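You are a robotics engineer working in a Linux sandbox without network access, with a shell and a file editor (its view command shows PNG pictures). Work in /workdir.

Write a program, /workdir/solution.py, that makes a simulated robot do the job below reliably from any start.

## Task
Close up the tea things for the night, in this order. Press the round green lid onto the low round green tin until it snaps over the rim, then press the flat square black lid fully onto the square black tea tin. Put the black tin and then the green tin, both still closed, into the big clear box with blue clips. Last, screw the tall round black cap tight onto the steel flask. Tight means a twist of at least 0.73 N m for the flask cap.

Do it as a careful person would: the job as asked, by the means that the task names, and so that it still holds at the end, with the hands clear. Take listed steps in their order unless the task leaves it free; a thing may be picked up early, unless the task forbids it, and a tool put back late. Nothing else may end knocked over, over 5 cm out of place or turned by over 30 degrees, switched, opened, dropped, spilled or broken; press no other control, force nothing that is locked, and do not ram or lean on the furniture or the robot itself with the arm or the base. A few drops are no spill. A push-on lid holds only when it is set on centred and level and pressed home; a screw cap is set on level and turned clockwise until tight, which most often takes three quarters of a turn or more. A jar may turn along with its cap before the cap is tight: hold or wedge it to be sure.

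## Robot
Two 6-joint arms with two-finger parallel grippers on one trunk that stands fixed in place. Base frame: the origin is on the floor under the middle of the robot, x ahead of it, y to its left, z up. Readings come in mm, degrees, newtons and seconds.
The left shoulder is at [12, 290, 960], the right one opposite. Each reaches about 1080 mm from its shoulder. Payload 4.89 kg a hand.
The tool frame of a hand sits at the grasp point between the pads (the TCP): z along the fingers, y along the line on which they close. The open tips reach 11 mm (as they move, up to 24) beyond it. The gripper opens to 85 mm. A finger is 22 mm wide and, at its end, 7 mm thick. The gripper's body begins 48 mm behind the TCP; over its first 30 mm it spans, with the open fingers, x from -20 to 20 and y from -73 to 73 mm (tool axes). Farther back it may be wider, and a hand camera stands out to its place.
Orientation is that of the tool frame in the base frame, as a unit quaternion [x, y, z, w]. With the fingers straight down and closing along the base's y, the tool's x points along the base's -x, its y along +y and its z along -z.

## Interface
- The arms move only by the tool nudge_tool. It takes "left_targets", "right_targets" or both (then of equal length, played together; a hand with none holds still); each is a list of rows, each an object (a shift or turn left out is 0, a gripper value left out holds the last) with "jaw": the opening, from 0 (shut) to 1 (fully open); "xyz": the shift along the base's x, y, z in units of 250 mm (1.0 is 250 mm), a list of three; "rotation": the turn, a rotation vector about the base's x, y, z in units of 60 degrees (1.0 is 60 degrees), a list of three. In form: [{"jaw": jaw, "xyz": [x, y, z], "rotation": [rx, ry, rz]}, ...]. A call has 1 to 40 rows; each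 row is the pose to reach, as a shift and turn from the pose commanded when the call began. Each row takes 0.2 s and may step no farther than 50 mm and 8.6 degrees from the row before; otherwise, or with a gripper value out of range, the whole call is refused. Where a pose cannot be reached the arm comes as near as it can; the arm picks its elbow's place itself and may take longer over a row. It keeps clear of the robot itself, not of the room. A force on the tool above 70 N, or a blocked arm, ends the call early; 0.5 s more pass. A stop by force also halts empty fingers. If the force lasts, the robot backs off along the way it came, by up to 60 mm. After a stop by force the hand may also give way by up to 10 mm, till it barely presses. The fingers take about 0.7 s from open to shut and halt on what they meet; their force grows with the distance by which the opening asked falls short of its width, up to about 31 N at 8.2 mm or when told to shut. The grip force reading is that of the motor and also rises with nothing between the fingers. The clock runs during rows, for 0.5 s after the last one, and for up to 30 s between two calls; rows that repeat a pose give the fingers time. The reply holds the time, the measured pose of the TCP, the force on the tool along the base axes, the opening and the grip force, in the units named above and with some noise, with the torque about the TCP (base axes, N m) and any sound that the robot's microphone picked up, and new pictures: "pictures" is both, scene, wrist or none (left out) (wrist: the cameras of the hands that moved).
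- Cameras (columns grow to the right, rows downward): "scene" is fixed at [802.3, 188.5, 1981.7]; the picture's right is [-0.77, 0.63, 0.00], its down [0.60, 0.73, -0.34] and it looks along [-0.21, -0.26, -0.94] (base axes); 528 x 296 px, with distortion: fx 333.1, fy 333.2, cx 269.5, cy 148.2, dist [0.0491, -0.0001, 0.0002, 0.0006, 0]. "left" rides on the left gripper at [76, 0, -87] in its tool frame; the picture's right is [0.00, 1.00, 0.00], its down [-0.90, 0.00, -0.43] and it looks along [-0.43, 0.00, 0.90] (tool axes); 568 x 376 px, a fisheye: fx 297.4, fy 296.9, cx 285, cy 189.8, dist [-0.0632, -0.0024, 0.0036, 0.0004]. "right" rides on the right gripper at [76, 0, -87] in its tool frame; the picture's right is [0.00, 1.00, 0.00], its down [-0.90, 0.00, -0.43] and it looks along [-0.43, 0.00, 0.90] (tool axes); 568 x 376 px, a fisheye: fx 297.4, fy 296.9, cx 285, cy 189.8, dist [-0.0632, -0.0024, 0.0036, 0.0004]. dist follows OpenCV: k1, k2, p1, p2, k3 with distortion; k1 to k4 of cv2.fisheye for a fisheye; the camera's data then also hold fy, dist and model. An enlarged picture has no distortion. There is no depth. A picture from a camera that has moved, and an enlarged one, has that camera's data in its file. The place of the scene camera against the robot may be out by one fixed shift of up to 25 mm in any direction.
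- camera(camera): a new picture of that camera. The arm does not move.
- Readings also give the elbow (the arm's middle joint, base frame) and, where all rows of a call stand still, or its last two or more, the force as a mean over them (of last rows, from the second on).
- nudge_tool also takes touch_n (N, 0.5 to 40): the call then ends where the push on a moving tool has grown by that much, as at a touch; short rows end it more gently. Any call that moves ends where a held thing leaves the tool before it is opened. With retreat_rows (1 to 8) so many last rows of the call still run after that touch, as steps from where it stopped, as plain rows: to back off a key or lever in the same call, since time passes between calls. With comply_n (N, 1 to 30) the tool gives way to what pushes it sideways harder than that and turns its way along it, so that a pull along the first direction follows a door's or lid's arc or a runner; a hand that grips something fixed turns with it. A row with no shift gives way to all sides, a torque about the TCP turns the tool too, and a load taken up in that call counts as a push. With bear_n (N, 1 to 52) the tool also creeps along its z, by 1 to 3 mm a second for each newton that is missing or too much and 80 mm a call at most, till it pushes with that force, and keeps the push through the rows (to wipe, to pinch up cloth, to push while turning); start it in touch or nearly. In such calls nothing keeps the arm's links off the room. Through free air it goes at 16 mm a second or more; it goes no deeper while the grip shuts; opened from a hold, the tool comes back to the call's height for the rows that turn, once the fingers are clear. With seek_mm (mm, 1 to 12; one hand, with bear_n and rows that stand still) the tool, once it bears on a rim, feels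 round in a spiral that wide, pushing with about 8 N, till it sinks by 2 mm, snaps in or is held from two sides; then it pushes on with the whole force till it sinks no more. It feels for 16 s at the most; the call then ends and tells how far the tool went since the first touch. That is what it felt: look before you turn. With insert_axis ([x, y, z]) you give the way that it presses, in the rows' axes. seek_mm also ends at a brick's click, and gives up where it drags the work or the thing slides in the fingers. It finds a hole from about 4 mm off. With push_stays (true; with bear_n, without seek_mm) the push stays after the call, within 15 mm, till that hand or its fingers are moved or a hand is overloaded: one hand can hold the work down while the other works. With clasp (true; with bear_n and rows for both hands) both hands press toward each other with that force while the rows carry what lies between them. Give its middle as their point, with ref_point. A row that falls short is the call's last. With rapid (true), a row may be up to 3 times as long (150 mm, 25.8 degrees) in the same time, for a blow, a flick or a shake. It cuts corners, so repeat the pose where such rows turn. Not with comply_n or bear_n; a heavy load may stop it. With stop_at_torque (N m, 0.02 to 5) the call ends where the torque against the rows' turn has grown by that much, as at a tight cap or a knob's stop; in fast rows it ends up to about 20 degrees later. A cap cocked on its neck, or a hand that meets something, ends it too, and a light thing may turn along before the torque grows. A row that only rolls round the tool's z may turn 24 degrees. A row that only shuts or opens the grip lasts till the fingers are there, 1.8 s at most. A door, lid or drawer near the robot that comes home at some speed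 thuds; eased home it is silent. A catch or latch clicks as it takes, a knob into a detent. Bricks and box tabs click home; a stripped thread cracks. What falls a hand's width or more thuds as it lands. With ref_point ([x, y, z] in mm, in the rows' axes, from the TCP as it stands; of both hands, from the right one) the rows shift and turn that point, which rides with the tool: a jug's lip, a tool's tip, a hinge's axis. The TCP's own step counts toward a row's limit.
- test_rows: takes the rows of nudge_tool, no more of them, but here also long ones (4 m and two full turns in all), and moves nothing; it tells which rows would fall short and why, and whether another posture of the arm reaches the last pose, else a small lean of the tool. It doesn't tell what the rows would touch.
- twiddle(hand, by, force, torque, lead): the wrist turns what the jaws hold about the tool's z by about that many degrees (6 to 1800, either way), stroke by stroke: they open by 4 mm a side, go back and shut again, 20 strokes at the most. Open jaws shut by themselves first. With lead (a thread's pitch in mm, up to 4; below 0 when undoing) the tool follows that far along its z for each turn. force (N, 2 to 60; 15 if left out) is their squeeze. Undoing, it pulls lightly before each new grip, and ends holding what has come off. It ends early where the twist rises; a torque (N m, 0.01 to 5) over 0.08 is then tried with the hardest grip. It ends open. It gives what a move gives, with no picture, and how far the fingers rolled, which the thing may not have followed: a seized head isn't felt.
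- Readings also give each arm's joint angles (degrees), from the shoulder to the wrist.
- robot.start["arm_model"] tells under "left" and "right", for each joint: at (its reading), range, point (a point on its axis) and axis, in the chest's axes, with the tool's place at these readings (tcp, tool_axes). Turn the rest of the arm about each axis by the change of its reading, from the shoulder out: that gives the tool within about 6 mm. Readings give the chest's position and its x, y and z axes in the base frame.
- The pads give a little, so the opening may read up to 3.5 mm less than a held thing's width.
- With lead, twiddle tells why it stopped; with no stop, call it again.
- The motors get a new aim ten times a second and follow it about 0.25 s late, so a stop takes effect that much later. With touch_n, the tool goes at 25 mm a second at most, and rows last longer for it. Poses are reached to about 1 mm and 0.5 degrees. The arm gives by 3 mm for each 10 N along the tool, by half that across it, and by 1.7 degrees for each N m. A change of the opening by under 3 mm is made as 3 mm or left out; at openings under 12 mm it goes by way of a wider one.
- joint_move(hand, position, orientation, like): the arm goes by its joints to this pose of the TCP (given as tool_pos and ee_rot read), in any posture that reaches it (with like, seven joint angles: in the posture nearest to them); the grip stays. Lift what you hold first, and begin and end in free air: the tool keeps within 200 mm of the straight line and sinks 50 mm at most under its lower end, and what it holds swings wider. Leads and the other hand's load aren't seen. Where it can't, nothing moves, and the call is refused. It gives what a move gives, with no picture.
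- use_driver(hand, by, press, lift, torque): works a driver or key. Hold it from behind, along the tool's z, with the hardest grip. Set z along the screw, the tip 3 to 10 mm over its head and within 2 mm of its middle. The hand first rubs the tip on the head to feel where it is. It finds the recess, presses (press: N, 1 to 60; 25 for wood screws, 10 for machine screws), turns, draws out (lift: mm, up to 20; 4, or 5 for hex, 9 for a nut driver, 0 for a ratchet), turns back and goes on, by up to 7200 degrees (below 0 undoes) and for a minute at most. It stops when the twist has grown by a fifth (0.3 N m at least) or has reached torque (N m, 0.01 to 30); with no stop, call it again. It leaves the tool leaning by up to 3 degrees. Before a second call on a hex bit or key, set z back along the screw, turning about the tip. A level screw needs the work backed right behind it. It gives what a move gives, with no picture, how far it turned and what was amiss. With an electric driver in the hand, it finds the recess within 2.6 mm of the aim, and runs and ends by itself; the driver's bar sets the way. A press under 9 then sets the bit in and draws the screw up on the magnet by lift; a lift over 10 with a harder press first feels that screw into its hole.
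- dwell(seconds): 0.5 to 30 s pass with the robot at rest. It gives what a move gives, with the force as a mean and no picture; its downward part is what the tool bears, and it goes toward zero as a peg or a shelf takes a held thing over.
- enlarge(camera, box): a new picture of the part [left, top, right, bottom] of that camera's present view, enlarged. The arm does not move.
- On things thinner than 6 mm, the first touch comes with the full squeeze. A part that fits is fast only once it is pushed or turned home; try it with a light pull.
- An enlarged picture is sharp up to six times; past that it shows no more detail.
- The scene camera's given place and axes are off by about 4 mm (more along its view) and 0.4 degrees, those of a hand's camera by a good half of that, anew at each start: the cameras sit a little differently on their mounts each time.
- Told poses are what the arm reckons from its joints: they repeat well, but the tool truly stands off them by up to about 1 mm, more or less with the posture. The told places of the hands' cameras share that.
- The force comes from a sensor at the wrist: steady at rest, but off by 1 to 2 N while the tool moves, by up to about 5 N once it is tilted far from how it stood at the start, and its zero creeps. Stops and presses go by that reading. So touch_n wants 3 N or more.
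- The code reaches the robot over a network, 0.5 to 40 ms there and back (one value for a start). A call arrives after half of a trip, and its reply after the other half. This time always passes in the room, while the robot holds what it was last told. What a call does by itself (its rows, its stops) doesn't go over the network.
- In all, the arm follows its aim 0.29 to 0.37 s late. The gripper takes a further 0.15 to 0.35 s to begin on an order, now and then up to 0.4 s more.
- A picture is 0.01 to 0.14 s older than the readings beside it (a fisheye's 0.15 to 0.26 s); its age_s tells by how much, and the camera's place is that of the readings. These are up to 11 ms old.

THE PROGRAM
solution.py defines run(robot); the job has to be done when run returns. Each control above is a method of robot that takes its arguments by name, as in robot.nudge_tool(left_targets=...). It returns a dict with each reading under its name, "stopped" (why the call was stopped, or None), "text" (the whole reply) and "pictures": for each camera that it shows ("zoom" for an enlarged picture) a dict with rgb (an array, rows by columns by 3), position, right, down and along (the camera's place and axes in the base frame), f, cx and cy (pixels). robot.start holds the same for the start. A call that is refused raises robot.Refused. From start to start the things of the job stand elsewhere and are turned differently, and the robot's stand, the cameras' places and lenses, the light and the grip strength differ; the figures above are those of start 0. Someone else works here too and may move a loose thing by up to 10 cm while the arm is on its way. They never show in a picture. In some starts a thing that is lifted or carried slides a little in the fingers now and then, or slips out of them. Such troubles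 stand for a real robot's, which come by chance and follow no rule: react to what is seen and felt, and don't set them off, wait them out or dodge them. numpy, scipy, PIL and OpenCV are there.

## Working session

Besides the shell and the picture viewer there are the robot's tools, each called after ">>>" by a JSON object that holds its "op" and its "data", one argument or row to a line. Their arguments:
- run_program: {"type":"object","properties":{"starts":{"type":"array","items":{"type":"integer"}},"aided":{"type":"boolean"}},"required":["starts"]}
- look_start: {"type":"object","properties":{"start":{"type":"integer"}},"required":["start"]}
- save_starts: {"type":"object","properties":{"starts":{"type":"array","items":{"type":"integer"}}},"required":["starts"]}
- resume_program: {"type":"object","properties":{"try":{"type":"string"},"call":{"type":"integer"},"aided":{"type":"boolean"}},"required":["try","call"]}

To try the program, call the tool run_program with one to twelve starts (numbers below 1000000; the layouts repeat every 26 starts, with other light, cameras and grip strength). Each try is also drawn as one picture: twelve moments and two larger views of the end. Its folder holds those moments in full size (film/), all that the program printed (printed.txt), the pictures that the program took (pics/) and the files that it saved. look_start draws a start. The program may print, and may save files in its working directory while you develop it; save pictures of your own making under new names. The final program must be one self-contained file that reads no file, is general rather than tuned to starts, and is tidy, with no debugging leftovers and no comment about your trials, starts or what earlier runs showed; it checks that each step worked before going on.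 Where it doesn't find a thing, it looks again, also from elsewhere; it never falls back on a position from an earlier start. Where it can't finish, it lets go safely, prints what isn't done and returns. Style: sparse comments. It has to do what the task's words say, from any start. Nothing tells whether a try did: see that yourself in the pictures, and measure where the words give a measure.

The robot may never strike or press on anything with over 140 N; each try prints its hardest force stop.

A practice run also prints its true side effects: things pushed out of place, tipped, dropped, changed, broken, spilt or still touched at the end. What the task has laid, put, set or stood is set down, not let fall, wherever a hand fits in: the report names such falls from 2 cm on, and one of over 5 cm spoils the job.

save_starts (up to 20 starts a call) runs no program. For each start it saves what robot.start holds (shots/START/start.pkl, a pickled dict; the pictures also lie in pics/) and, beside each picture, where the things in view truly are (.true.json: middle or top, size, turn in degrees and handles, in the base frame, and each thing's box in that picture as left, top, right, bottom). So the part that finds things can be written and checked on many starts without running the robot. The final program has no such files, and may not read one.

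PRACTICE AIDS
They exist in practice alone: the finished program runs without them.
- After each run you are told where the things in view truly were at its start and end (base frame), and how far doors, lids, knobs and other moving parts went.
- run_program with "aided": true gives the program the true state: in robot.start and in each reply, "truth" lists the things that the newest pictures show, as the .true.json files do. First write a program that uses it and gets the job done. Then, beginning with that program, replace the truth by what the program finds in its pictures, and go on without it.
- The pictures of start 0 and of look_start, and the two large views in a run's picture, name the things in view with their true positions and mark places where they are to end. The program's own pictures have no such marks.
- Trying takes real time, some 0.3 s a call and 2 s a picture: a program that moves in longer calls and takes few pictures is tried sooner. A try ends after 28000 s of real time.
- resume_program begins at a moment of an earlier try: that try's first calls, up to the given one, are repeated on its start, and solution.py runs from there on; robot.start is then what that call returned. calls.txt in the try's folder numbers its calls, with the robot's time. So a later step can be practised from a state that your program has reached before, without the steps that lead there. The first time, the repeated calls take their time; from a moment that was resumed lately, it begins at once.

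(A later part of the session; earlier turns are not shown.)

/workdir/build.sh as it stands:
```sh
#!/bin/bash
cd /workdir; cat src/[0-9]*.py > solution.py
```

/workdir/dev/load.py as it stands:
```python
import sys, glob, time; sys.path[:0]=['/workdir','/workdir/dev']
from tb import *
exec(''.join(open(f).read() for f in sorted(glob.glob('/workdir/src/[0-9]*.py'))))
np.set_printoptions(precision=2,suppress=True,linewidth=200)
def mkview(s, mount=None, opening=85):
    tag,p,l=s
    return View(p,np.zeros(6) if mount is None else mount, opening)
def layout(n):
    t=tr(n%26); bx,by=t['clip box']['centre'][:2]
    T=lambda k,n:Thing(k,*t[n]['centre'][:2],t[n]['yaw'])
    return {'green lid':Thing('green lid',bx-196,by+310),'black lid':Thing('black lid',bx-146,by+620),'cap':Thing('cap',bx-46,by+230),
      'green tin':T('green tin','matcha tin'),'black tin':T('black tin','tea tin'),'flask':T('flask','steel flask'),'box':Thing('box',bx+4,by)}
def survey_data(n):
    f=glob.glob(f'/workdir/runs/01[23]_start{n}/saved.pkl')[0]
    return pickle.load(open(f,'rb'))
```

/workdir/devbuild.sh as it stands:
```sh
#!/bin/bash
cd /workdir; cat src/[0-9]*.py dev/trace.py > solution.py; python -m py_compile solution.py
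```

```bash
cd /workdir && cat src/40_vision.py; cat dev/h_cap.py; cat dev/trace.py; ls dev runs | head -150
```

```text
# ---------------------------------------------------------------- pictures

LENS = np.array([76.0, 0.0, -87.0])
LENS_AXES = np.array([[0, 1, 0], [-0.902, 0, -0.432], [-0.432, 0, 0.902]])


class View:
    """A hand camera's picture. `mount` is the camera's estimated error: a turn (degrees) and a shift."""

    def __init__(self, picture, mount, opening):
        self.camera, self.mount = picture, mount
        self.position = np.asarray(picture["position"], float)
        self.axes = np.array([picture["right"], picture["down"], picture["along"]], float)
        self.colour = cv2.GaussianBlur(picture["rgb"].astype(np.float32), (0, 0), 0.7)
        self.tone = np.log(self.colour + 14)
        slope = np.hypot(cv2.Sobel(self.tone, -1, 1, 0), cv2.Sobel(self.tone, -1, 0, 1)) / 8
        self.contrast = np.sqrt((slope ** 2).mean(2))
        self.free = np.zeros(self.contrast.shape, np.uint8)
        self.free[2:-2, 2:-2] = 1
        rows, columns = np.indices(self.free.shape)
        self.free[np.hypot(columns - picture["cx"], rows - picture["cy"]) > 0.94 * picture["f"]] = 0
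        links = [(0, s * y, z, 15) for s in (-1, 1) for y, z in ((opening / 2 + 4, -30), (38, -42), (26, -55))]
        for ball in np.concatenate([*hand_balls(opening), links]):
            if ball[2] > -75:
                centre = self.position + LENS_AXES @ (ball[:3] - LENS) @ self.axes
                radius = picture["f"] * (ball[3] + 1.5) / np.linalg.norm(centre - self.position)
                cv2.circle(self.free, np.int32(self.project(centre)).tolist(), int(radius), 0, -1)

    def project(self, points, mount=None):
        mount = self.mount if mount is None else mount
        axes = Rotation.from_rotvec(mount[:3], degrees=True).as_matrix() @ self.axes
        x, y, z = np.moveaxis((points - self.position) @ axes.T + mount[3:], -1, 0)
        c, k = self.camera, self.camera["dist"]
        r = np.hypot(x, y) + 1e-9
        t = np.minimum(np.arctan2(r, z), 1.3)
        scale = t * (1 + t * t * (k[0] + t * t * (k[1] + t * t * (k[2] + t * t * k[3])))) / r
        return np.stack([c["cx"] + c["f"] * x * scale, c["cy"] + c["fy"] * y * scale], -1)

    @staticmethod
    def read(image, pixels):
        pixels = pixels.astype(np.float32)
        return cv2.remap(image, pixels[..., 0], pixels[..., 1], cv2.INTER_LINEAR)

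    def hide(self, points):
        """Mask what lies behind these points' hull."""
        cv2.fillConvexPoly(self.free, cv2.convexHull(np.int32(self.project(points))), 0)


def colour_match(name, rgb, around):
    """How well a mean colour, and the grey level around it, fit a kind of thing (0 to 1)."""
    red, green, blue = np.moveaxis(rgb, -1, 0)
    total = red + green + blue + 12
    greenness = (green - np.maximum(red, blue)) / total
    chroma = (rgb.max(-1) - rgb.min(-1)) / total
    shade = total / (3 * around + 12)
    if name == "green":
        return np.clip((greenness - 0.025) / 0.05, 0, 1)
    plain = np.clip((0.075 - greenness) / 0.03, 0, 1) * np.clip((0.26 - chroma) / 0.08, 0, 1)
    if name == "black":
        return plain * np.clip((0.9 - shade) / 0.25, 0, 1)
    return plain * np.clip((1.35 - shade) / 0.4, 0, 1) if name == "hollow" else plain


def search(views, kind, low, high, cell=2.5, foot=BENCH, best=4):
    """The likeliest places of a kind of thing in a region, as (score, Thing): where the pictures,
    laid into the plane of its rim, show that rim and its colour."""
    rim, colour = KINDS[kind].rim, KINDS[kind].colour
    half = int(math.hypot(rim.half_x, rim.half_y) / cell) + 8
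    xs, ys = (np.arange(a - half * cell, b + half * cell, cell) for a, b in zip(low, high))
    plane = np.stack(np.broadcast_arrays(xs[:, None], ys, foot + rim.height), -1)
    grid = np.arange(-half, half + 1) * cell
    radius = np.hypot(*np.meshgrid(grid, grid))
    inside, ring = radius < 0.8 * min(rim.half_x, rim.half_y), abs(radius - max(rim.half_x, rim.half_y) - 14) < 6

    def blend(image, kernel):
        return cv2.filter2D(image, -1, (kernel / kernel.sum()).astype(np.float32), borderType=cv2.BORDER_CONSTANT)

    edges, seen = np.zeros(plane.shape[:2] + (2,), np.float32), np.zeros(plane.shape[:2], np.float32)
    match, weight = seen.copy(), seen.copy()
    for view in views:
        pixels = view.project(plane)
        free = cv2.erode(view.read(view.free, pixels), np.ones((3, 3))).astype(np.float32)
        if not free.any():
            continue
        pixel = np.linalg.norm(view.position - plane.mean((0, 1))) / view.camera["f"]
        tone = view.read(cv2.GaussianBlur(view.tone, (0, 0), max(0.3, 0.4 * cell / pixel)), pixels)
        gx, gy = cv2.Sobel(tone, -1, 0, 1), cv2.Sobel(tone, -1, 1, 0)
        doubled = np.stack([(gx * gx - gy * gy).sum(2), (2 * gx * gy).sum(2)], -1)
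        contrast = cv2.dilate(view.contrast, np.ones((int(cell / pixel) + 1,) * 2))
        strength = view.read(contrast ** 2 / (contrast ** 2 + 0.03 ** 2), pixels)
        edges += doubled * (free * strength / (np.linalg.norm(doubled, axis=2) + 1e-6))[..., None]
        seen += free
        rgb, cover = view.read(view.colour, pixels) * free[..., None], blend(free, inside)
        around = blend(rgb.mean(2), ring) / (blend(free, ring) + 1e-3)
        match += cover * colour_match(colour, blend(rgb, inside) / (cover[..., None] + 1e-3), around)
        weight += cover
    match = np.maximum(match, 0) / np.maximum(weight, 0.3)

    yaws = [0.0] if rim.round else np.arange(-rim.period / 2, rim.period / 2, 3.0 if kind == "box" else 6.0)
    lines = [rim, KINDS[kind].hem] if colour == "clear" else [rim]
    points, normals = np.concatenate([line.outline(int(16 * (rim.half_x + rim.half_y) / cell)) for line in lines], 1)
    scores = []
    for yaw in yaws:
        at = tuple(np.round(points @ turn2(yaw).T / cell + half).astype(int).T)
        facing = 2 * (np.arctan2(normals[:, 1], normals[:, 0]) + math.radians(yaw))
        kernels = np.zeros((3, len(grid), len(grid)), np.float32)
        for kernel, values in zip(kernels, (np.cos(facing), np.sin(facing), 1.0)):
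            np.add.at(kernel, at, values / len(points))
        along, across, cover = (cv2.filter2D(image, -1, kernel, borderType=cv2.BORDER_CONSTANT)
                                for image, kernel in zip((edges[..., 0], edges[..., 1], seen), kernels))
        scores.append((along + across) / np.maximum(cover + 0.15 * (len(views) - 1), 0.7))
    scores = np.array(scores)[:, half:-half, half:-half]
    peak = scores.max(0) * match[half:-half, half:-half]
    found = []
    for _ in range(best):
        i, j = np.unravel_index(peak.argmax(), peak.shape)
        if peak[i, j] <= 0:
            break
        found.append((float(peak[i, j]), Thing(kind, xs[half + i], ys[half + j], yaws[scores[:, i, j].argmax()], foot)))
        cv2.circle(peak, (int(j), int(i)), int(35 / cell), 0, -1)
    return [fit_lying(views, thing) for _, thing in found] if kind == "lying cap" else found


def fit_lying(views, guess):
    """A score and the place for the cap on its side, to which a flat rim is only a rough guide."""
    fits = [refine(views, replace(guess, yaw=yaw), (24.0, 14.0, 8.0, 4.0, 2.0, 1.2)) for yaw in range(0, 180, 36)]
    thing, quality = max(fits, key=lambda fit: fit[1])
    return quality - 0.25, thing


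def lying_outline(eye, count):
    """The outline that the cap on its side casts from an eye onto the level of its axis."""
    rim = KINDS["lying cap"].rim
    ring = disc(2 * rim.half_y, 0).outline(60)[0]
    points = np.array([(x, y, z) for x in (-rim.half_x, rim.half_x) for y, z in ring])
    cast = eye[:2] + (points - eye)[:, :2] * eye[2] / (eye[2] - points[:, 2:])
    corners = ConvexHull(cast).vertices
    loop = cast[np.r_[corners, corners[0]]]
    run = np.r_[0, np.cumsum(np.linalg.norm(np.diff(loop, axis=0), axis=1))]
    at = np.linspace(0, run[-1], count, endpoint=False)
    points = np.c_[np.interp(at, run, loop[:, 0]), np.interp(at, run, loop[:, 1]), np.zeros(count)]
    tangents = np.roll(points, -1, 0) - np.roll(points, 1, 0)
    tangents /= np.linalg.norm(tangents, axis=1, keepdims=True)
    return points, np.cross(tangents, UP), tangents


def outline_points(kind, turn, top, eye, count=120):
    """The sharpest edges of a thing whose rim has this turn (a matrix) and middle, in the thing's own
    axes: the rim, or the hem where a cover's wall faces the eye, or the flanks for an eye below the
    rim. Also their outward normals and their directions."""
    spec, eye = KINDS[kind], (eye - top) @ turn
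    if kind == "lying cap":
        return lying_outline(eye, count)
    if eye[2] < 0:
        radius = spec.body.half_x
        opening = math.degrees(math.acos(radius / np.linalg.norm(eye[:2])))
        flanks = [np.r_[turn2(side * opening) @ eye[:2] / np.linalg.norm(eye[:2]), 0] for side in (-1, 1)]
        normals = np.repeat(flanks, count // 2, axis=0)
        heights = np.tile(np.linspace(50, 220, count // 2), 2) - spec.rim.height
        return radius * normals + heights[:, None] * UP, normals, np.tile(UP, (count, 1))
    points, normals = (np.c_[a, np.zeros(count)] for a in spec.rim.outline(count))
    if spec.hem is not None:
        drop, flare = spec.rim.height - spec.hem.height, spec.hem.half_x - spec.rim.half_x
        hem = np.c_[spec.hem.outline(count)[0], np.full(count, -drop)]
        if spec.colour == "clear":
            points, normals = np.r_[points, hem], np.r_[normals, normals]
        else:
            facing = ((eye - points) * normals).sum(1) > -eye[2] * flare / drop
            points[facing] = hem[facing]
    return points, normals, np.cross(UP, normals)


def find_edges(view, points, normals, tangents, reach, dark):
    """For each point, the pixel of the best edge within `reach` mm across the outline, the direction
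    across it, a weight that is 0 where no edge shows, and whether the point is in sight."""
    pixels = view.project(points)
    tangent = view.project(points + tangents) - pixels
    across = tangent[:, ::-1] * [1, -1] / np.linalg.norm(tangent, axis=1, keepdims=True)
    scale = ((view.project(points + normals) - pixels) * across).sum(1)
    across *= np.sign(scale)[:, None]
    span = max(1.5, reach * np.median(np.abs(scale)))
    offsets = np.arange(-math.ceil(span) - 3, math.ceil(span) + 3.01, 0.25)
    probes = pixels[:, None] + offsets[:, None] * across[:, None]
    sideways = 0.9 * across[:, None, ::-1] * [1, -1]
    profile = sum(view.read(view.tone, probes + k * sideways) for k in (-1, 0, 1)) / 3
    slope = 4 * gaussian_filter1d(profile, 2.0, axis=1, order=1)
    power = np.sqrt((slope ** 2).mean(2))
    peaks = (power >= np.roll(power, 1, 1)) & (power > np.roll(power, -1, 1)) & (np.abs(offsets) <= span)
    if dark:
        peaks &= slope.sum(2) > 0
    merit = peaks * np.sqrt(power) * np.exp(-0.5 * (offsets / span) ** 2)
    row, at = np.arange(len(points)), np.clip(merit.argmax(1), 1, len(offsets) - 2)
    before, here, after = (power[row, at + k] for k in (-1, 0, 1))
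    offset = offsets[at] + 0.125 * np.clip((before - after) / np.minimum(before - 2 * here + after, -1e-9), -1, 1)
    visible = view.read(view.free, pixels[None])[0] > 0
    weight = visible * merit.any(1) * np.clip((here - 0.012) / 0.04, 0, 1)
    return pixels + offset[:, None] * across, across, weight, visible


def fit_outline(views, kind, place, start, spread, reaches=(5.0, 2.5, 1.2), own_mounts=False):
    """Fit parameters so that a thing's outline lies on the pictures' edges. `place` makes the turn and
    the middle of its top face of them; `spread` is how far each may plausibly be from `start`. With
    `own_mounts` the last six are the camera's mount. Gives them, and the share of the outline that fits."""
    start, spread = np.array(start, float), np.array(spread, float)
    params = start.copy()
    for reach in reaches:
        turn, top = place(params)
        found = []
        for view in views:
            if own_mounts:
                view.mount = params[-6:]
            points, normals, tangents = outline_points(kind, turn, top, view.position)
            dark = KINDS[kind].colour == "black" and view.position[2] > top[2]
            edges = find_edges(view, points @ turn.T + top, normals @ turn.T, tangents @ turn.T, reach, dark)
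            found.append((view, points, *edges))

        def misses(p):
            turn, top = place(p)
            return np.concatenate([((view.project(points @ turn.T + top, p[-6:] if own_mounts else None) - edges)
                                    * across).sum(1) for view, points, edges, across, _, _ in found])

        weight, visible = (np.concatenate([f[i] for f in found]) for i in (4, 5))
        soft = 0.6 * reach

        def residuals(p):
            miss = misses(p)
            return np.r_[0.4 * weight * miss / np.sqrt(1 + (miss / soft) ** 2) ** 0.8, (p - start) / spread]

        params = least_squares(residuals, params, x_scale=np.minimum(spread, 1.0), max_nfev=15).x
    fits = (weight > 0.2) & (np.abs(misses(params)) < 1.3)
    return params, fits.sum() / max(visible.sum(), 0.5 * len(visible))


def turn3(yaw, tilt_x=0.0, tilt_y=0.0):
    return Rotation.from_euler("ZXY", [yaw, tilt_x, tilt_y], degrees=True).as_matrix()


def refine(views, thing, reaches=(5.0, 2.5, 1.2), depth_error=0.3):
    """The exact place of a thing at rest, and how well its outline fits."""
    spread = [20, 20, depth_error, 0.01 if thing.rim.round else 20]
    shifts = [(0, 0)]
    if thing.kind == "box":  # its rim's two edges are easily taken for each other
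        shifts, reaches = product((-7, 0, 7), repeat=2), (3.5, 2.0, 1.2)
    fits = [fit_outline(views, thing.kind, lambda p: (turn3(p[3]), p[:3]),
                        [*(thing.rim_middle + [dx, dy, 0]), thing.yaw], spread, reaches) for dx, dy in shifts]
    params, quality = max(fits, key=lambda fit: fit[1])
    return thing.at(params, yaw=params[3], foot=params[2] - thing.rim.height), quality


class Floor:
    """What lies on the box's floor, told by the edges in pictures of it."""

    def __init__(self, views, box):
        self.grid = np.mgrid[-128:129:2, -78:79:2].transpose(1, 2, 0).astype(float)
        plane = np.dstack([box.xy + self.grid @ turn2(box.yaw).T, np.full(self.grid.shape[:2], BOX_FLOOR + 6)])
        self.edges = np.zeros(self.grid.shape[:2], complex)
        for view in views:
            pixels = view.project(plane)
            tone = view.read(cv2.GaussianBlur(view.tone, (0, 0), 1.0), pixels).mean(2)
            slope = (cv2.Sobel(tone, -1, 0, 1) + 1j * cv2.Sobel(tone, -1, 1, 0)) / 8
            free = cv2.erode(view.read(view.free, pixels), np.ones((3, 3)))
            self.edges += free * slope ** 2 / (np.abs(slope) ** 2 + 0.08 ** 2) / len(views)

    def cost(self, place, tin):
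        """How bad a place is. A tall tin wants bare floor out of the way; a low one may also rest on
        one layer of things that bears it on all sides."""
        offsets = self.grid - place
        inside = tin.distance(offsets[..., 0], offsets[..., 1]) < 0
        edges, offsets = self.edges[inside], offsets[inside]
        cover = np.abs(edges).mean()
        if tin.height > 2 * tin.half_x:
            return cover - 0.001 * np.linalg.norm(place)
        weakest = min(np.abs(edges[offsets @ turn2(angle)[:, 0] > 0.45 * tin.half_x]).mean()
                      for angle in range(0, 360, 45))
        return min(cover, 0.15 + 2 * (cover - abs(edges.mean())) - weakest) + 0.0005 * np.linalg.norm(place)

# harness: resume with the tins stowed and the cap dropped
def _run(robot):
    job = Job(robot)
    job.make_safe()
    job.loose = {"box", "cap", "flask"}; job.handled.add("cap"); job.world.front = 480
    job.survey(sorted(job.loose), sorted(job.loose))
    b = job.things["box"]
    job.things["a"], job.things["b"], job.things["c"] = Thing("green lid", b.x - 200, b.y + 310), Thing("green lid", b.x - 150, b.y + 620), Thing("green lid", b.x + 200, b.y + 600)
    job.world.mark_out()
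    for k in "abc": del job.things[k]
    job.handled.add("cap"); job.unsure = False
    print(job.perform(job.cap_flask))
    job.make_safe()


# ---- development trace (not part of the final program)
import pickle as _pickle, time as _time
_LOG, _DEPTH = [], [0]
_NAMES = {'green tin': 'matcha tin', 'black tin': 'tea tin', 'flask': 'steel flask', 'green lid': 'matcha tin lid', 'black lid': 'lid', 'cap': 'flask cap', 'box': 'clip box'}
def _fmt(a):
    if isinstance(a, Thing): return f'{a.kind}({a.x:.1f},{a.y:.1f},y{a.yaw:.1f},f{a.foot:.1f})'
    if isinstance(a, np.ndarray): return str(np.round(a, 1).tolist()) if a.size < 10 else '[..]'
    if isinstance(a, (float, np.floating)): return f'{a:.2f}'
    if isinstance(a, (tuple, list)): return '(' + ','.join(_fmt(x) for x in a) + ')' if len(a) < 9 else '[..]'
    if isinstance(a, dict): return '{' + ', '.join(_fmt(v) for v in a.values()) + '}'
    if isinstance(a, (View, Hold, Floor)): return type(a).__name__
    return 'f' if callable(a) else str(a)
_STATE = {'t': 0.0, 'n': 0}
def _say(text): print(f"{_STATE['t']:6.1f} #{_STATE['n']:<4d}" + '  ' * _DEPTH[0] + text)
def _trace(cls, name, enter=True, result=True):
    raw = cls.__dict__[name]; f = raw.__func__ if isinstance(raw, staticmethod) else raw
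    def g(*a, **k):
        args = ' '.join(_fmt(x) for x in a[0 if isinstance(raw, staticmethod) else 1:])
        if enter: _say(f'{name} {args}')
        _DEPTH[0] += enter
        try: r = f(*a, **k)
        finally: _DEPTH[0] -= enter
        if result and (r is not None or not enter): _say(f'{name} {"" if enter else args} -> {_fmt(r)}')
        return r
    setattr(cls, name, staticmethod(g) if isinstance(raw, staticmethod) else g)
for _n in list(Job.__dict__):
    if not _n.startswith('_') and _n not in ('perform', 'back_off', 'let_go'): _trace(Job, _n)
for _n in ('survey', 'calibrate', 'study_box'): _trace(Rig, _n)
for _n in ('identify', 'recognise'): _trace(Rig, _n, enter=False)
_trace(Body, 'weight', enter=False)
for _n in ('box_spot', 'capping', 'relay'): _trace(World, _n, enter=False)
_fit = fit_outline
def fit_outline(views, kind, place, start, *a, **k):
    p, q = _fit(views, kind, place, start, *a, **k)
    if kind != 'box' and (q > 0.5 or start[0] == 0 or start[0] > 100): _say(f'. fit {kind} {np.round(p, 2).tolist()} q{q:.2f}')
    return p, q
_refine = refine
def refine(views, thing, *a, **k):
    t, q = _refine(views, thing, *a, **k)
    if t.kind == 'box': _say(f'. fit {_fmt(t)} q{q:.2f}')
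    return t, q
_call = Body.call
def _traced_call(self, name, **args):
    r = _call(self, name, **args)
    _STATE['n'] += 1; _STATE['t'] = r.get('t', _STATE['t'])
    hand = 'left' if 'left_targets' in args else 'right'
    if name == 'camera':
        h = args['camera']; p = r['pictures'][h]
        job = _STATE['job']
        _LOG.append(dict(n=_STATE['n'], hand=h, pic={**p, 'rgb': None}, png=cv2.imencode('.png', p['rgb'])[1], pose=self.pose(h), width=self.width(h), mount=job.mounts.get(h),
                         things={k: vars(v) for k, v in job.things.items()}, truth=r.get('truth'),
                         hold=None if h not in job.holds else dict(name=job.holds[h].name, origin=vars(job.holds[h].origin), turn=job.holds[h].turn, middle=job.holds[h].middle)))
        tr = [f"{k}{t['centre']}y{t['yaw']}t{t['tilt']}" for k, v in _NAMES.items() for t in r.get('truth') or [] if t['name'] == v and np.hypot(*(np.array(t['centre'][:2]) - self.pose(h)[:2])) < 130]
        _say(f'. pic{len(_LOG) - 1} {h} at {_fmt(self.pose(h))} ' + ' '.join(tr))
    elif name == 'nudge_tool' and (r['stopped'] or r.get('heard') or any(k in args for k in ('touch_n', 'bear_n')) or 'jaw' in args[hand + '_targets'][0] or _STATE.get('all')):
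        _say(f". {hand} {_fmt(self.pose(hand))} w{r[hand + '_grip_width']} g{r[hand + '_finger_force']} F{r[hand + '_ft_force']} Mz{r[hand + '_moment'][2]} {r.get('heard') or ''} {(r['stopped'] or '').split(';')[0][10:]}")
    return r
Body.call = _traced_call
_check = Rig.check_hold
def _traced_check(hold, pose, view):
    before = hold.middle.copy(); _check(hold, pose, view)
    if np.linalg.norm(hold.middle - before) > 2.5: _say(f'SLID {hold.name} {_fmt(hold.middle - before)} tilt {np.degrees(np.arccos(min(1, hold.turn[:, 2] @ hold.as_gripped[0][:, 2]))):.1f}')
Rig.check_hold = staticmethod(_traced_check)
_rec = Rig.recognise
def _traced_rec(self, view, name, *a):
    r = _rec(self, view, name, *a)
    if r is not None and np.linalg.norm(r.xy - self.things[name].xy) > 15: _say(f'MOVED {name} {np.linalg.norm(r.xy - self.things[name].xy):.0f}')
    return r
Rig.recognise = _traced_rec
_init = Job.__init__
def _traced_init(self, robot):
    _init(self, robot); _STATE['job'] = self
Job.__init__ = _traced_init
_tighten = Job.tighten
def _traced_tighten(self, *a):
    _STATE['all'] = True
    try: return _tighten(self, *a)
    finally: _STATE['all'] = False
Job.tighten = _traced_tighten
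ATTEMPTS = 3
_run = run
def run(robot):
    import sys
    out = sys.stdout
    class Tee:
        def __init__(s): s.f = open('trace.txt', 'w'); s.line = ''
        def write(s, t):
            s.f.write(t); s.line += t
            if s.line.endswith('\n'):
                if ' #' not in s.line[:9]: out.write(f"[{_STATE['t']:.0f}s #{_STATE['n']}] " + s.line)
                s.line = ''
        def flush(s): s.f.flush(); out.flush()
    sys.stdout = Tee()
    try: _run(robot)
    finally:
        print(f'cpu {_time.process_time():.0f}s pictures {len(_LOG)}')
        sys.stdout.flush(); sys.stdout = out
        _pickle.dump(_LOG, open('log.pkl', 'wb'))
dev:
ba.py
base.py
draw.py
e1.py
e2.py
e3.py
e4.py
e5.py
e50.py
e51.py
e52.py
e53.py
ends.py
ends2.py
fall_bench.py
feas.py
h_cap.py
h_flip.py
h_paths.py
h_resume.py
h_topple.py
kin.py
lay.py
layouts.pkl
lc1.py
lc2.py
lc3.py
load.py
logv.py
m0.txt
m1.txt
m2.txt
m3.txt
mk.sh
mk_resume.sh
mock.py
noroom.py
reach2.pkl
spins.py
strip.py
sub.py
sum.sh
t1.py
t10.py
t11.py
t12.py
t13.py
t14.py
t15.py
t16.py
t17.py
t18.py
t19.py
t2.py
t20.py
t21.py
t22.py
t23.py
t24.py
t25.py
t26.py
t27.py
t28.py
t3.py
t30.py
t31.py
t32.py
t33.py
t34.py
t4.py
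t40.py
t41.py
t5.py
t6.py
t7.py
t8.py
t9.py
test_cap.py
tr.sh
trace.py
twists.py
util.py

runs:
002_start0
003_start0
004_start12
005_start13
006_start13
007_start13
008_start13
009_start13
010_start0
011_start0
012_start26
012_start27
012_start28
012_start29
012_start30
012_start31
012_start32
012_start33
012_start34
012_start35
013_start36
013_start37
013_start38
013_start39
013_start40
013_start41
013_start42
013_start43
013_start44
013_start45
014_start13
015_start0
016_start0
016_start13
016_start3
016_start8
017_start0
017_start13
017_start3
017_start8
018_start0
018_start13
018_start3
018_start8
019_start0
019_start13
019_start17
019_start18
020_start1
020_start17
020_start2
020_start4
020_start5
020_start6
020_start7
020_start9
021_start0
021_start13
021_start53
021_start54
021_start55
021_start56
021_start62
021_start63
021_start64
```

```bash
cd /workdir && ./build.sh && awk 'length>120' solution.py | head; cd dev && time OMP_NUM_THREADS=1 python mock.py 0 26 2>&1 | tail -30
```

```text
0 ok  greenlid:l0 blacklid:l0 blacktin:r24 greentin:r0 flask:l288 cap:r0 flask:l288 22.5m 7s 
1 ok  greenlid:l0 blacklid:l0 blacktin:l24 greentin:r0 flask:l223 cap:r0 flask:l223 23.7m 6s 
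2 ok  greenlid:l0 blacklid:l0 blacktin:l24 greentin:r0 flask:l377 cap:r0 flask:l377 23.9m 4s 
3 ok  greenlid:l0 blacklid:l0 blacktin:l24 greentin:r0 flask:l374 cap:r0 flask:l374 24.4m 8s 
4 ok  greenlid:l0 blacklid:l0 blacktin:l0 greentin:r0 flask:l349 cap:r0 flask:l349 23.9m 7s 
5 ok  greenlid:l0 blacklid:l0 blacktin:r0 greentin:r0 flask:l335 cap:r0 flask:l335 21.8m 6s 
6 ok  greenlid:l0 blacklid:l0 blacktin:l36 greentin:r0 flask:l307 cap:r0 flask:l307 24.0m 8s 
7 ok  greenlid:l0 blacklid:l0 blacktin:r12 greentin:r0 cap:l0 flask:r180 cap:l0 flask:r180 24.5m 8s 
8 ok  greenlid:l0 blacklid:l24 blacktin:l24 blacktin:r0 greentin:r24 flask:l286 cap:r0 flask:l286 27.9m 14s 
9 ok  greenlid:l0 blacklid:l0 blacktin:l0 greentin:r0 flask:l290 cap:r0 flask:l290 23.4m 7s 
10 ok  greenlid:l0 blacklid:l0 blacktin:l0 greentin:r0 flask:l342 cap:r0 flask:l342 23.3m 6s 
11 ok  greenlid:l0 blacklid:l0 blacktin:l24 greentin:r0 flask:l286 cap:r0 flask:l286 24.5m 9s 
12 ok  greenlid:l0 blacklid:l0 blacktin:l12 greentin:r-12 flask:l138 cap:r0 flask:l138 23.3m 7s 
13 ok  greenlid:l0 blacklid:l0 blacktin:l12 greentin:r-24 flask:l177 cap:r0 flask:l177 24.3m 8s 
14 ok  greenlid:l0 blacklid:l0 blacktin:l12 greentin:r0 flask:l138 cap:r0 flask:l138 22.8m 8s 
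15 ok  greenlid:r0 blacklid:l0 blacktin:l24 greentin:r0 flask:l319 cap:r0 flask:l319 24.5m 7s 
16 ok  greenlid:l0 blacklid:l0 blacktin:l36 greentin:r0 flask:l406 cap:r0 flask:l406 26.1m 5s 
17 ok  greenlid:l0 blacklid:l0 blacktin:l12 greentin:r0 flask:l137 cap:r0 flask:l137 23.4m 5s 
18 ok  greenlid:l0 blacklid:l0 blacktin:l0 blacktin:r36 greentin:r-12 cap:l-36 flask:r41 cap:l0 flask:r41 32.5m 11s 
19 ok  greenlid:l0 blacklid:l0 blacktin:r0 greentin:r0 flask:l326 cap:r0 flask:l326 21.8m 6s 
20 ok  greenlid:l0 blacklid:l0 blacktin:l24 greentin:r0 flask:l372 cap:r0 flask:l372 24.2m 4s 
21 ok  greenlid:l0 blacklid:l0 blacktin:l24 greentin:r0 flask:l322 cap:r0 flask:l322 24.0m 8s 
22 ok  greenlid:l0 blacklid:l0 blacktin:r24 greentin:r0 flask:l371 cap:r0 flask:l371 22.3m 5s 
23 ok  greenlid:l0 blacklid:l0 blacktin:l12 greentin:r-12 flask:l399 cap:r0 flask:l399 25.6m 5s 
24 ok  greenlid:l0 blacklid:l0 blacktin:l12 greentin:r-12 flask:l187 cap:r0 flask:l187 23.5m 6s 
25 ok  greenlid:l0 blacklid:l0 blacktin:l12 greentin:r0 flask:l308 cap:r0 flask:l308 24.0m 8s 
real	1m35.096s
user	2m59.780s
sys	0m2.029s
```

```bash
cd /workdir && sed -n 195,222p runs/049_start201/calls.txt | cut -c1-200; echo; sed -n 200,222p runs/049_start204/calls.txt | cut -c1-200; cat runs/049_start201/printed.txt runs/049_start204/printed.txt; cat dev/h_flip.py dev/h_topple.py; nproc
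```

```text
195 412.9 s nudge_tool
196 413.9 s dwell
197 415.6 s nudge_tool
198 416.6 s dwell
199 419.5 s nudge_tool
200 421.2 s nudge_tool
201 422.7 s nudge_tool
202 424.6 s nudge_tool
203 429.8 s nudge_tool
204 431.8 s nudge_tool
205 431.9 s camera
206 435.4 s nudge_tool
207 436.6 s nudge_tool
208 437.6 s nudge_tool
209 438.7 s nudge_tool
210 439.8 s nudge_tool
211 442.5 s nudge_tool
212 444.4 s nudge_tool
213 446.5 s nudge_tool
214 450.5 s nudge_tool
215 452.4 s nudge_tool
216 454.9 s nudge_tool
217 457.2 s nudge_tool
218 459.1 s nudge_tool
219 464.2 s nudge_tool
220 465.7 s nudge_tool
221 472.8 s nudge_tool
222 475.9 s nudge_tool

200 394.7 s nudge_tool
201 396.6 s nudge_tool
202 398.6 s nudge_tool
203 400.8 s nudge_tool
204 402.5 s nudge_tool
205 404.9 s nudge_tool
206 407.1 s nudge_tool
207 409.0 s nudge_tool
208 414.4 s nudge_tool
209 420.5 s nudge_tool
210 423.5 s nudge_tool
211 423.5 s camera
212 426.2 s nudge_tool
213 426.2 s camera
214 431.8 s nudge_tool
215 435.1 s nudge_tool
216 435.1 s camera
217 440.2 s nudge_tool
218 442.2 s nudge_tool
219 445.3 s nudge_tool
220 445.3 s camera
221 448.0 s nudge_tool
222 448.0 s camera
Trouble: the right arm was stopped in row 16 (right hand): the held thing left the tool; the commanded pose is now the measured one.
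Trouble: the right hand has no room to press on the cap.
Trouble: the right hand has no room to press on the cap.
Trouble: the right hand has no room to press on the cap.
Trouble: the right hand has no room to press on the cap.
Not done: screwing the cap onto the flask.
Trouble: the right arm was stopped in row 8 (right hand): the held thing left the tool; the commanded pose is now the measured one.
Trouble: the cap is not where it was seen.
Trouble: the cap is not where it was seen.
Trouble: the cap is not where it was seen.
Trouble: the cap is not where it was seen.
Not done: screwing the cap onto the flask.

# harness: turn the covers upside down first
_perform = Job.perform
def _flip_first(self, step):
    if self.world.fence is None:
        self.make_safe(); self.survey(sorted(self.loose)); self.world.mark_out()
        for name in ('green lid', 'black lid'):
            try: self.turn_over(name)
            except Trouble as t: print('harness:', t); self.make_safe()
            self.handled.add(name)
        self.make_safe()
        try: self.survey(sorted(self.loose))
        except Trouble as t: print('harness:', t)
    return _perform(self, step)
Job.perform = _flip_first

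# harness: topple the closed tins and the cap before they are handled
_swings, _MODE = swings, {}
def swings(thing, spin):
    if not _MODE: return _swings(thing, spin)
    if thing.kind == 'closed black tin':
        poses = np.array([make_pose(thing.xy, BENCH + h, spin, p) for h, p in ((91, -50), (38, 40))])
        poses[:, :3] -= rotation(poses).apply([0, 0, 8]); return poses
    poses = _swings(thing, spin)
    return poses[:_MODE['n']]
_perform, _COUNT = Job.perform, [0]
def _topple_first(self, step, *a):
    _COUNT[0] += 1
    if _COUNT[0] == 3:
        both = int(self.things['black tin'].x / 10) % 2
        for name, n in (('green tin', 2 + 2 * both), ('cap', 2), ('black tin', 2)):
            _MODE['n'] = n
            try: self.turn_over(name); print('harness: toppled', name, n)
            except Trouble as t: print('harness:', t); self.make_safe()
            self.handled.add(name)
        _MODE.clear(); self.unsure = True
    return _perform(self, step, *a)
Job.perform = _topple_first
_grasp = Job.grasp
def _loose_grasp(self, hand, name, grip, run_up, force, *a):
    if not (_MODE and grip[4] < -45): return _grasp(self, hand, name, grip, run_up, force, *a)
    start = backed(grip, run_up); self.go(hand, start); self.body.settle(hand, start); self.body.feel(hand, (grip - start)[:3], force)
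    return self.body.jaws(hand, 0) > 65
Job.grasp = _loose_grasp
2
```

```bash
cd /workdir && ./devbuild.sh; cat dev/h_cap.py >> solution.py; tail -15 solution.py; sed -n 190,210p runs/049_start204/calls.txt | tr '\n' ';'
```

```text
        _pickle.dump(_LOG, open('log.pkl', 'wb'))

# harness: resume with the tins stowed and the cap dropped
def _run(robot):
    job = Job(robot)
    job.make_safe()
    job.loose = {"box", "cap", "flask"}; job.handled.add("cap"); job.world.front = 480
    job.survey(sorted(job.loose), sorted(job.loose))
    b = job.things["box"]
    job.things["a"], job.things["b"], job.things["c"] = Thing("green lid", b.x - 200, b.y + 310), Thing("green lid", b.x - 150, b.y + 620), Thing("green lid", b.x + 200, b.y + 600)
    job.world.mark_out()
    for k in "abc": del job.things[k]
    job.handled.add("cap"); job.unsure = False
    print(job.perform(job.cap_flask))
    job.make_safe()
190 377.0 s nudge_tool;191 378.6 s nudge_tool;192 380.1 s nudge_tool;193 381.7 s nudge_tool;194 386.8 s nudge_tool;195 388.3 s nudge_tool;196 388.3 s camera;197 390.0 s nudge_tool;198 391.1 s nudge_tool;199 392.1 s nudge_tool;200 394.7 s nudge_tool;201 396.6 s nudge_tool;202 398.6 s nudge_tool;203 400.8 s nudge_tool;204 402.5 s nudge_tool;205 404.9 s nudge_tool;206 407.1 s nudge_tool;207 409.0 s nudge_tool;208 414.4 s nudge_tool;209 420.5 s nudge_tool;210 423.5 s nudge_tool;
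```

>>> {"op": "resume_program", "data": {
  "try": "049_start204",
  "call": 208
}}

```text
start 204: the program ran to its end; ended at 674 s after 98 calls; force stops 0; side effects: flask was pushed out of place; picture: runs/050_start204/film.png
truly, at the start (base frame, mm): matcha tin middle [544.0, 83.0, 872.0], turned 169.0 degrees; tea tin middle [816.0, 100.0, 906.0], turned 78.0 degrees; clip box middle [746.0, -350.0, 900.0], turned -90.0 degrees; steel flask middle [1009.0, 147.0, 990.0], turned 160.0 degrees
truly, at the end (base frame, mm): matcha tin middle [755.0, -375.0, 883.0], turned -117.0 degrees; tea tin middle [662.0, -304.0, 910.0], turned -1.0 degrees; clip box middle [746.0, -350.0, 900.0], turned -90.0 degrees; steel flask middle [662.0, 21.0, 990.0], turned 141.0 degrees
truly, parts that move: left box clip turns from 0 (shut) to 198 (open) degrees: 196.7 at the start, 196.7 to 198 on the way, 198 at the end; middle bench drawer slides from 0 (shut) to 340 (open) mm: 0 at the start, 0 to 0 on the way, 0 at the end; left bench drawer slides from 0 (shut) to 340 (open) mm: 0 at the start, 0 to 0 on the way, 0 at the end; right box clip turns from 0 (shut) to 198 (open) degrees: 196.7 at the start, 196.7 to 196.7 on the way, 196.7 at the end
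[664s #95] True
[674s #98] cpu 12s pictures 23
```

```bash
cd /workdir && grep -v '\. fit' runs/050_start204/trace.txt | cut -c1-220 | head -90
```

```text
   0.0 #0   make_safe 
 421.2 #1   survey (box,cap,flask) (box,cap,flask)
 424.3 #3     . pic0 right at [430.2, -229.9, 1300.4, 0.0, -0.1, 0.2] 
 427.0 #5     . pic1 right at [680.4, -210.8, 1299.8, -0.0, 15.1, 0.1] 
 435.8 #8     . pic2 right at [790.3, -120.5, 1339.6, 165.1, -34.8, 0.4] 
 446.0 #12    . pic3 left at [430.0, 229.9, 1300.5, -0.2, 0.1, -0.1] 
 448.7 #14    . pic4 left at [680.4, 210.2, 1300.6, 0.4, 14.9, -0.0] 
 457.9 #17    . pic5 left at [790.7, 120.3, 1340.4, -164.9, -35.1, 0.2] 
 457.9 #17    identify (View,View,View,View,View,View) (box,cap,flask) 0.40 -> {flask(661.0,21.0,y0.0,f850.0), box(748.0,-351.0,y0.0,f850.0), lying cap(833.1,-211.3,y91.7,f850.0)}
 457.9 #17  cap_flask 
 457.9 #17    right_way_up cap
 457.9 #17      draw_out cap
 477.4 #21        . right [833.8, -207.3, 973.8, 89.8, -0.1, 0.1] w0.0 g25.7 F[-0.4, -0.4, 0.2] Mz-0.01  
 479.8 #22        . right [833.7, -207.4, 956.7, 89.8, -0.1, 0.1] w0.0 g25.3 F[0.3, -0.3, 1.3] Mz0.0   row 10 (right hand): the force on the tool changed by as much as was asked
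 487.6 #23        . right [833.6, -142.6, 937.8, 89.8, -0.1, 0.1] w0.0 g25.5 F[0.2, -0.6, 1.0] Mz0.0  
 491.5 #25        . right [833.7, -142.6, 973.5, 89.8, -0.1, 0.1] w85.3 g0.0 F[0.4, 0.0, -0.6] Mz-0.01  
 491.5 #25        calibrate right
 496.6 #27          . pic6 right at [682.6, 6.1, 1206.5, -33.8, 0.0, -0.1] 
 496.6 #27          recognise View flask False -> flask(660.7,21.2,y0.0,f850.0)
 500.7 #29          . pic7 right at [677.4, 52.0, 1238.8, 61.2, 12.1, 0.1] 
 508.2 #32          . pic8 right at [673.4, -46.7, 1292.1, -79.0, -23.9, 0.0] 
 511.5 #34          . pic9 right at [644.0, 1.4, 1206.9, -129.0, 0.3, 0.3] 
 516.9 #36        . pic10 right at [859.0, -141.4, 965.1, 10.2, 0.3, -0.0] 
 516.9 #36        recognise View cap False -> cap(833.2,-198.8,y91.7,f850.0)
 516.9 #36        MOVED cap 53
 520.6 #38        . pic11 right at [857.4, -164.0, 964.8, 55.0, -12.0, 0.0] 
 520.6 #38        recognise View cap True -> cap(833.3,-198.1,y91.7,f850.0)
 520.6 #38      draw_out cap
 525.4 #40        . right [833.3, -197.9, 974.5, 90.0, 0.2, 0.1] w0.0 g20.1 F[0.1, 0.1, 0.0] Mz-0.01  
 530.8 #41        . right [833.3, -197.7, 920.0, 90.0, 0.2, 0.1] w0.0 g19.5 F[0.1, 0.3, 1.3] Mz-0.02   row 24 (right hand): the force on the tool changed by as much as was asked
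 538.6 #42        . right [833.8, -132.7, 919.8, 90.0, -0.0, -0.2] w0.0 g20.9 F[0.5, -2.8, 3.8] Mz-0.02  
 542.7 #44        . right [833.2, -132.5, 971.7, 90.0, 0.2, 0.1] w85.3 g0.1 F[0.3, 0.1, -0.7] Mz-0.02  
 546.2 #46        . pic12 right at [859.0, -128.2, 970.5, 11.1, 0.2, -0.0] 
 546.2 #46        recognise View cap False -> cap(833.5,-133.2,y91.7,f850.0)
 546.2 #46      approach cap
 547.8 #48        . pic13 right at [858.9, -128.2, 970.4, 11.1, 0.2, -0.0] 
 547.8 #48        recognise View cap False -> cap(833.6,-133.2,y91.7,f850.0)
 547.8 #48      approach  -> right
 547.8 #48      press right cap
 552.0 #50        . right [832.9, -133.5, 937.5, 30.1, -0.0, 0.0] w0.0 g24.0 F[0.3, 0.2, 0.2] Mz-0.02  
 554.6 #51        . right [833.0, -133.3, 919.7, 30.1, -0.0, 0.0] w0.0 g21.1 F[0.1, 0.0, 1.9] Mz0.0   row 10 (right hand): the force on the tool changed by as much as was asked
 557.3 #52        . right [833.0, -133.3, 919.7, 30.1, -0.0, 0.0] w0.0 g20.9 F[0.0, 0.1, 4.4] Mz-0.01   row 11 (right hand): the force on the tool changed by as much as was asked
 561.0 #54        . right [832.7, -133.1, 939.2, 30.1, 0.0, 0.1] w85.3 g0.0 F[0.4, -0.5, -0.5] Mz-0.02  
 561.0 #54      press  -> -0.30
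 561.0 #54    capping (left,right) -> (left,left,flask(661.9,19.3,y-0.0,f850.0),None)
 561.0 #54    hold_flask left
 567.4 #55      calibrate left
 574.1 #57        . pic14 left at [847.6, -67.6, 941.7, 77.4, -35.9, -0.1] 
 574.1 #57        recognise View cap False -> cap(833.4,-134.2,y91.7,f850.0)
 577.5 #59        . pic15 left at [801.7, -59.1, 1027.2, 112.3, -11.9, -0.1] 
 580.0 #61        . pic16 left at [829.3, -33.1, 1039.6, 92.3, -36.0, -0.2] 
 582.3 #63        . pic17 left at [855.9, -62.7, 927.2, 72.6, -48.0, 0.3] 
 590.8 #65      . pic18 left at [686.3, 9.0, 1207.2, -22.4, -0.0, 0.2] 
 590.8 #65      recognise View flask False -> flask(663.0,19.7,y-0.0,f850.0)
 595.0 #67      . pic19 left at [578.2, 55.1, 1044.9, -23.3, 76.1, 1.0] 
 595.0 #67      grasp left flask [661.2, 20.5, 1045.0, -22.5, 76.0, 0.0] 90.00 3
 601.7 #69        . left [660.4, 20.1, 1045.1, -23.3, 76.1, 1.0] w84.8 g0.1 F[0.3, -2.9, 1.4] Mz0.4  
 604.0 #70        . left [661.3, 20.3, 1045.4, -23.7, 76.1, 1.3] w75.2 g31.1 F[-0.2, -3.3, 1.3] Mz0.41  
 604.0 #70      grasp  -> True
 604.0 #70    capping (left) (left) -> (left,left,flask(663.0,19.7,y-0.0,f850.0),None)
 604.0 #70    move_flask left flask(663.0,19.7,y-0.0,f850.0)
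 604.0 #70    take right cap 0 [663.0, 19.7, 0.0, 183.8, 0.0, 0.0]
 604.0 #70      grip_from_above right cap 0 [663.0, 19.7, 0.0, 183.8, 0.0, 0.0]
 609.5 #72        . pic20 right at [809.8, -119.3, 972.1, 150.0, 0.1, 0.1] 
 609.5 #72        recognise View cap False -> cap(833.1,-132.8,y91.7,f850.0)
 609.5 #72        grasp right cap [833.1, -132.8, 880.0, 150.0, 0.0, 0.0] 39 4
 613.9 #74          . right [833.1, -132.9, 879.2, 150.0, 0.1, 0.1] w85.3 g0.0 F[0.5, 0.2, 0.7] Mz-0.02  
 616.1 #75          . right [833.1, -133.0, 879.7, 149.9, 0.1, 0.1] w74.3 g30.7 F[0.0, -0.2, 0.4] Mz-0.02  
 616.1 #75        grasp  -> True
 616.1 #75      lift right cap 30
 618.2 #76      lift  -> True
 618.2 #76    set_on right flask 8 [663.0, 19.7, 0.0, 183.8, 0.0, 0.0]
 623.9 #78      . pic21 right at [605.4, 21.2, 1228.2, 177.9, 0.1, 0.0] 
 623.9 #78      recognise View flask False -> flask(662.4,20.0,y-0.0,f850.0)
 623.9 #78      hover right cap(662.4,20.0,y-0.0,f1111.0) flask [663.0, 19.7, 0.0, 183.8, 0.0, 0.0]
 626.1 #80        . pic22 right at [662.1, 20.1, 1174.0, 178.1, 0.1, 0.5] 
 627.7 #81      hover  -> [662.5, 19.9, 1140.7, 178.2, 0.1, 0.1]
 627.7 #81      lower right [662.5, 19.9, 1140.7, 178.2, 0.1, 0.1]
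 630.0 #83        . right [662.5, 20.1, 1160.5, 178.1, 0.2, 0.0] w74.3 g30.5 F[0.4, -0.2, -0.2] Mz-0.02  
 634.4 #84        . right [662.3, 20.1, 1143.0, 178.1, 0.2, 0.1] w74.3 g30.6 F[0.6, 0.5, 0.5] Mz0.01   row 20 (right hand): the force on the tool changed by as much as was asked
 634.4 #84      lower  -> 2.30
 634.4 #84    tighten right
 639.9 #85      . right [662.0, 20.0, 1142.0, 82.5, 0.2, 0.2] w74.3 g31.0 F[-0.6, -0.8, 4.6] Mz0.07  
 645.3 #86      . right [662.1, 20.4, 1140.9, -13.6, -0.0, 0.0] w74.3 g30.1 F[-0.3, -0.4, 2.8] Mz0.06  
 649.0 #87      . right [662.4, 20.3, 1140.3, -71.0, 0.1, 0.1] w74.3 g30.8 F[-0.9, -0.5, 0.7] Mz-0.55   row 16 (right hand): the torque grew by the amount asked
 650.4 #88      . right [662.4, 20.4, 1140.3, -72.8, 0.1, 0.1] w74.3 g30.8 F[0.6, -0.6, -0.2] Mz0.39  
 651.7 #89      . right [662.2, 20.4, 1140.3, -76.0, 0.1, 0.1] w74.3 g30.6 F[0.3, -0.5, -0.1] Mz0.68  
 653.0 #90      . right [662.1, 20.4, 1140.2, -78.8, 0.1, 0.1] w74.3 g30.6 F[0.2, -0.9, -0.1] Mz0.82  
 654.2 #91      . right [662.0, 20.4, 1140.2, -82.0, 0.1, 0.1] w74.3 g30.9 F[0.7, -0.3, -0.3] Mz0.87  
 655.4 #92      . right [661.9, 20.4, 1140.4, -84.7, 0.1, 0.1] w74.3 g30.7 F[0.5, -0.1, -0.5] Mz1.02  
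```

View /workdir/runs/050_start204/film.png

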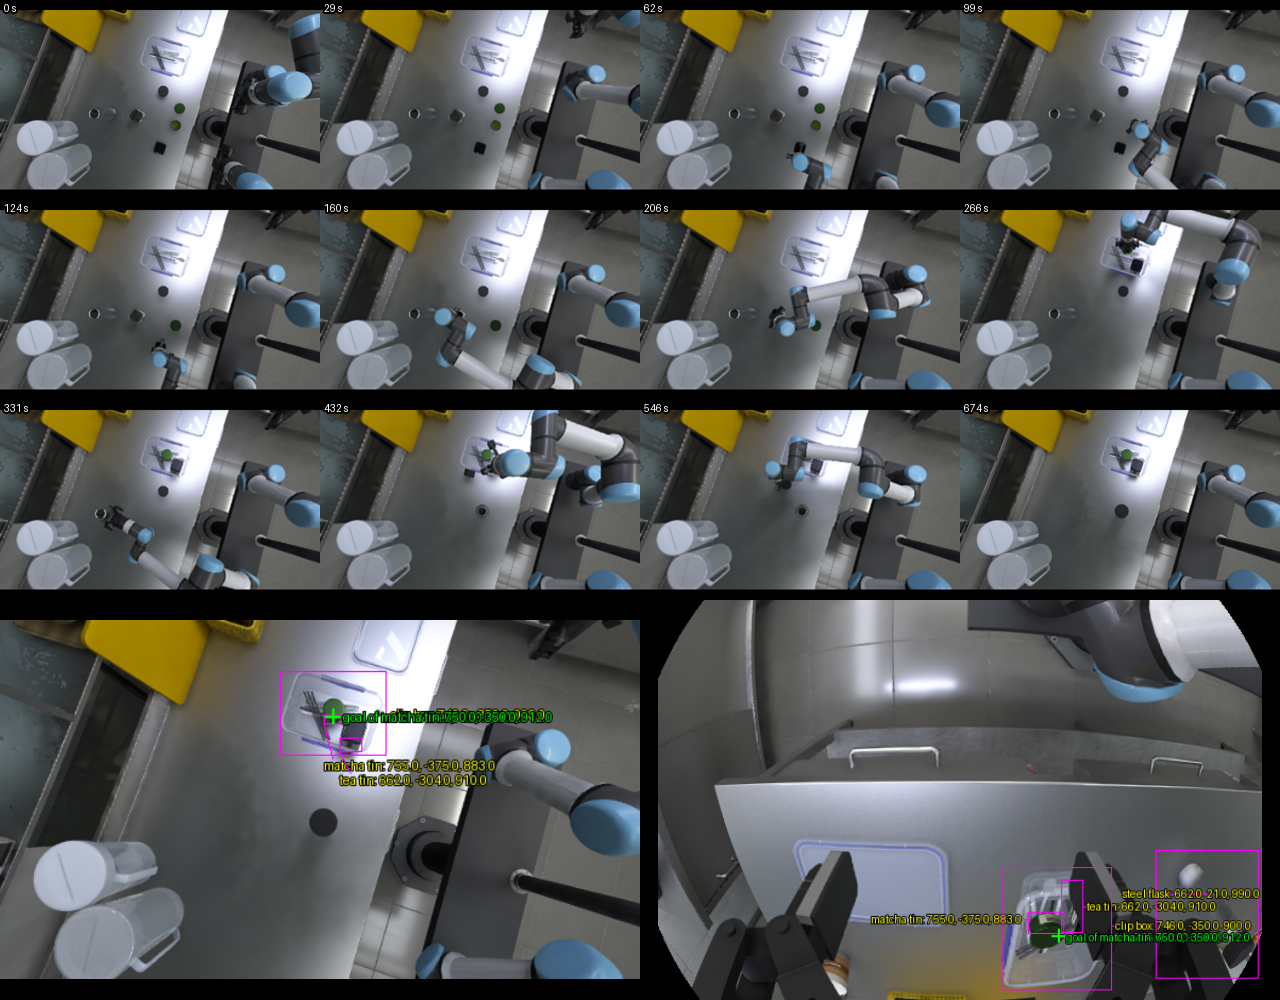

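>>> {"op": "resume_program", "data": {
  "try": "049_start201",
  "call": 219
}}

```text
start 201: the program ran to its end; ended at 1163 s after 317 calls; force stops 0; side effects: flask was pushed out of place; picture: runs/051_start201/film.png
truly, at the start (base frame, mm): matcha tin middle [527.0, 101.0, 872.0], turned -3.0 degrees; tea tin middle [629.0, 108.0, 906.0], turned -60.0 degrees; clip box middle [646.0, -350.0, 900.0], turned -90.0 degrees; steel flask middle [983.0, -21.0, 990.0], turned -59.0 degrees
truly, at the end (base frame, mm): matcha tin middle [657.0, -374.0, 883.0], turned 72.0 degrees; tea tin middle [561.0, -305.0, 910.0], turned 1.0 degrees; clip box middle [646.0, -350.0, 900.0], turned -90.0 degrees; steel flask middle [558.0, 99.0, 990.0], turned -68.0 degrees; whisk tube lid middle [500.0, 800.0, 949.0], turned -90.0 degrees
truly, parts that move: left box clip turns from 0 (shut) to 198 (open) degrees: 196.7 at the start, 196.7 to 196.7 on the way, 196.7 at the end; right box clip turns from 0 (shut) to 198 (open) degrees: 196.7 at the start, 196.7 to 196.7 on the way, 196.7 at the end; middle bench drawer slides from 0 (shut) to 340 (open) mm: 0 at the start, 0 to 0 on the way, 0 at the end; left bench drawer slides from 0 (shut) to 340 (open) mm: 0 at the start, 0 to 0 on the way, 0 at the end
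[818s #179] Trouble: the cap does not go onto the flask.
[970s #239] Trouble: the right arm was stopped in row 9 (right hand): the held thing left the tool; the commanded pose is now the measured one.
[1152s #314] True
[1163s #317] cpu 32s pictures 56
```

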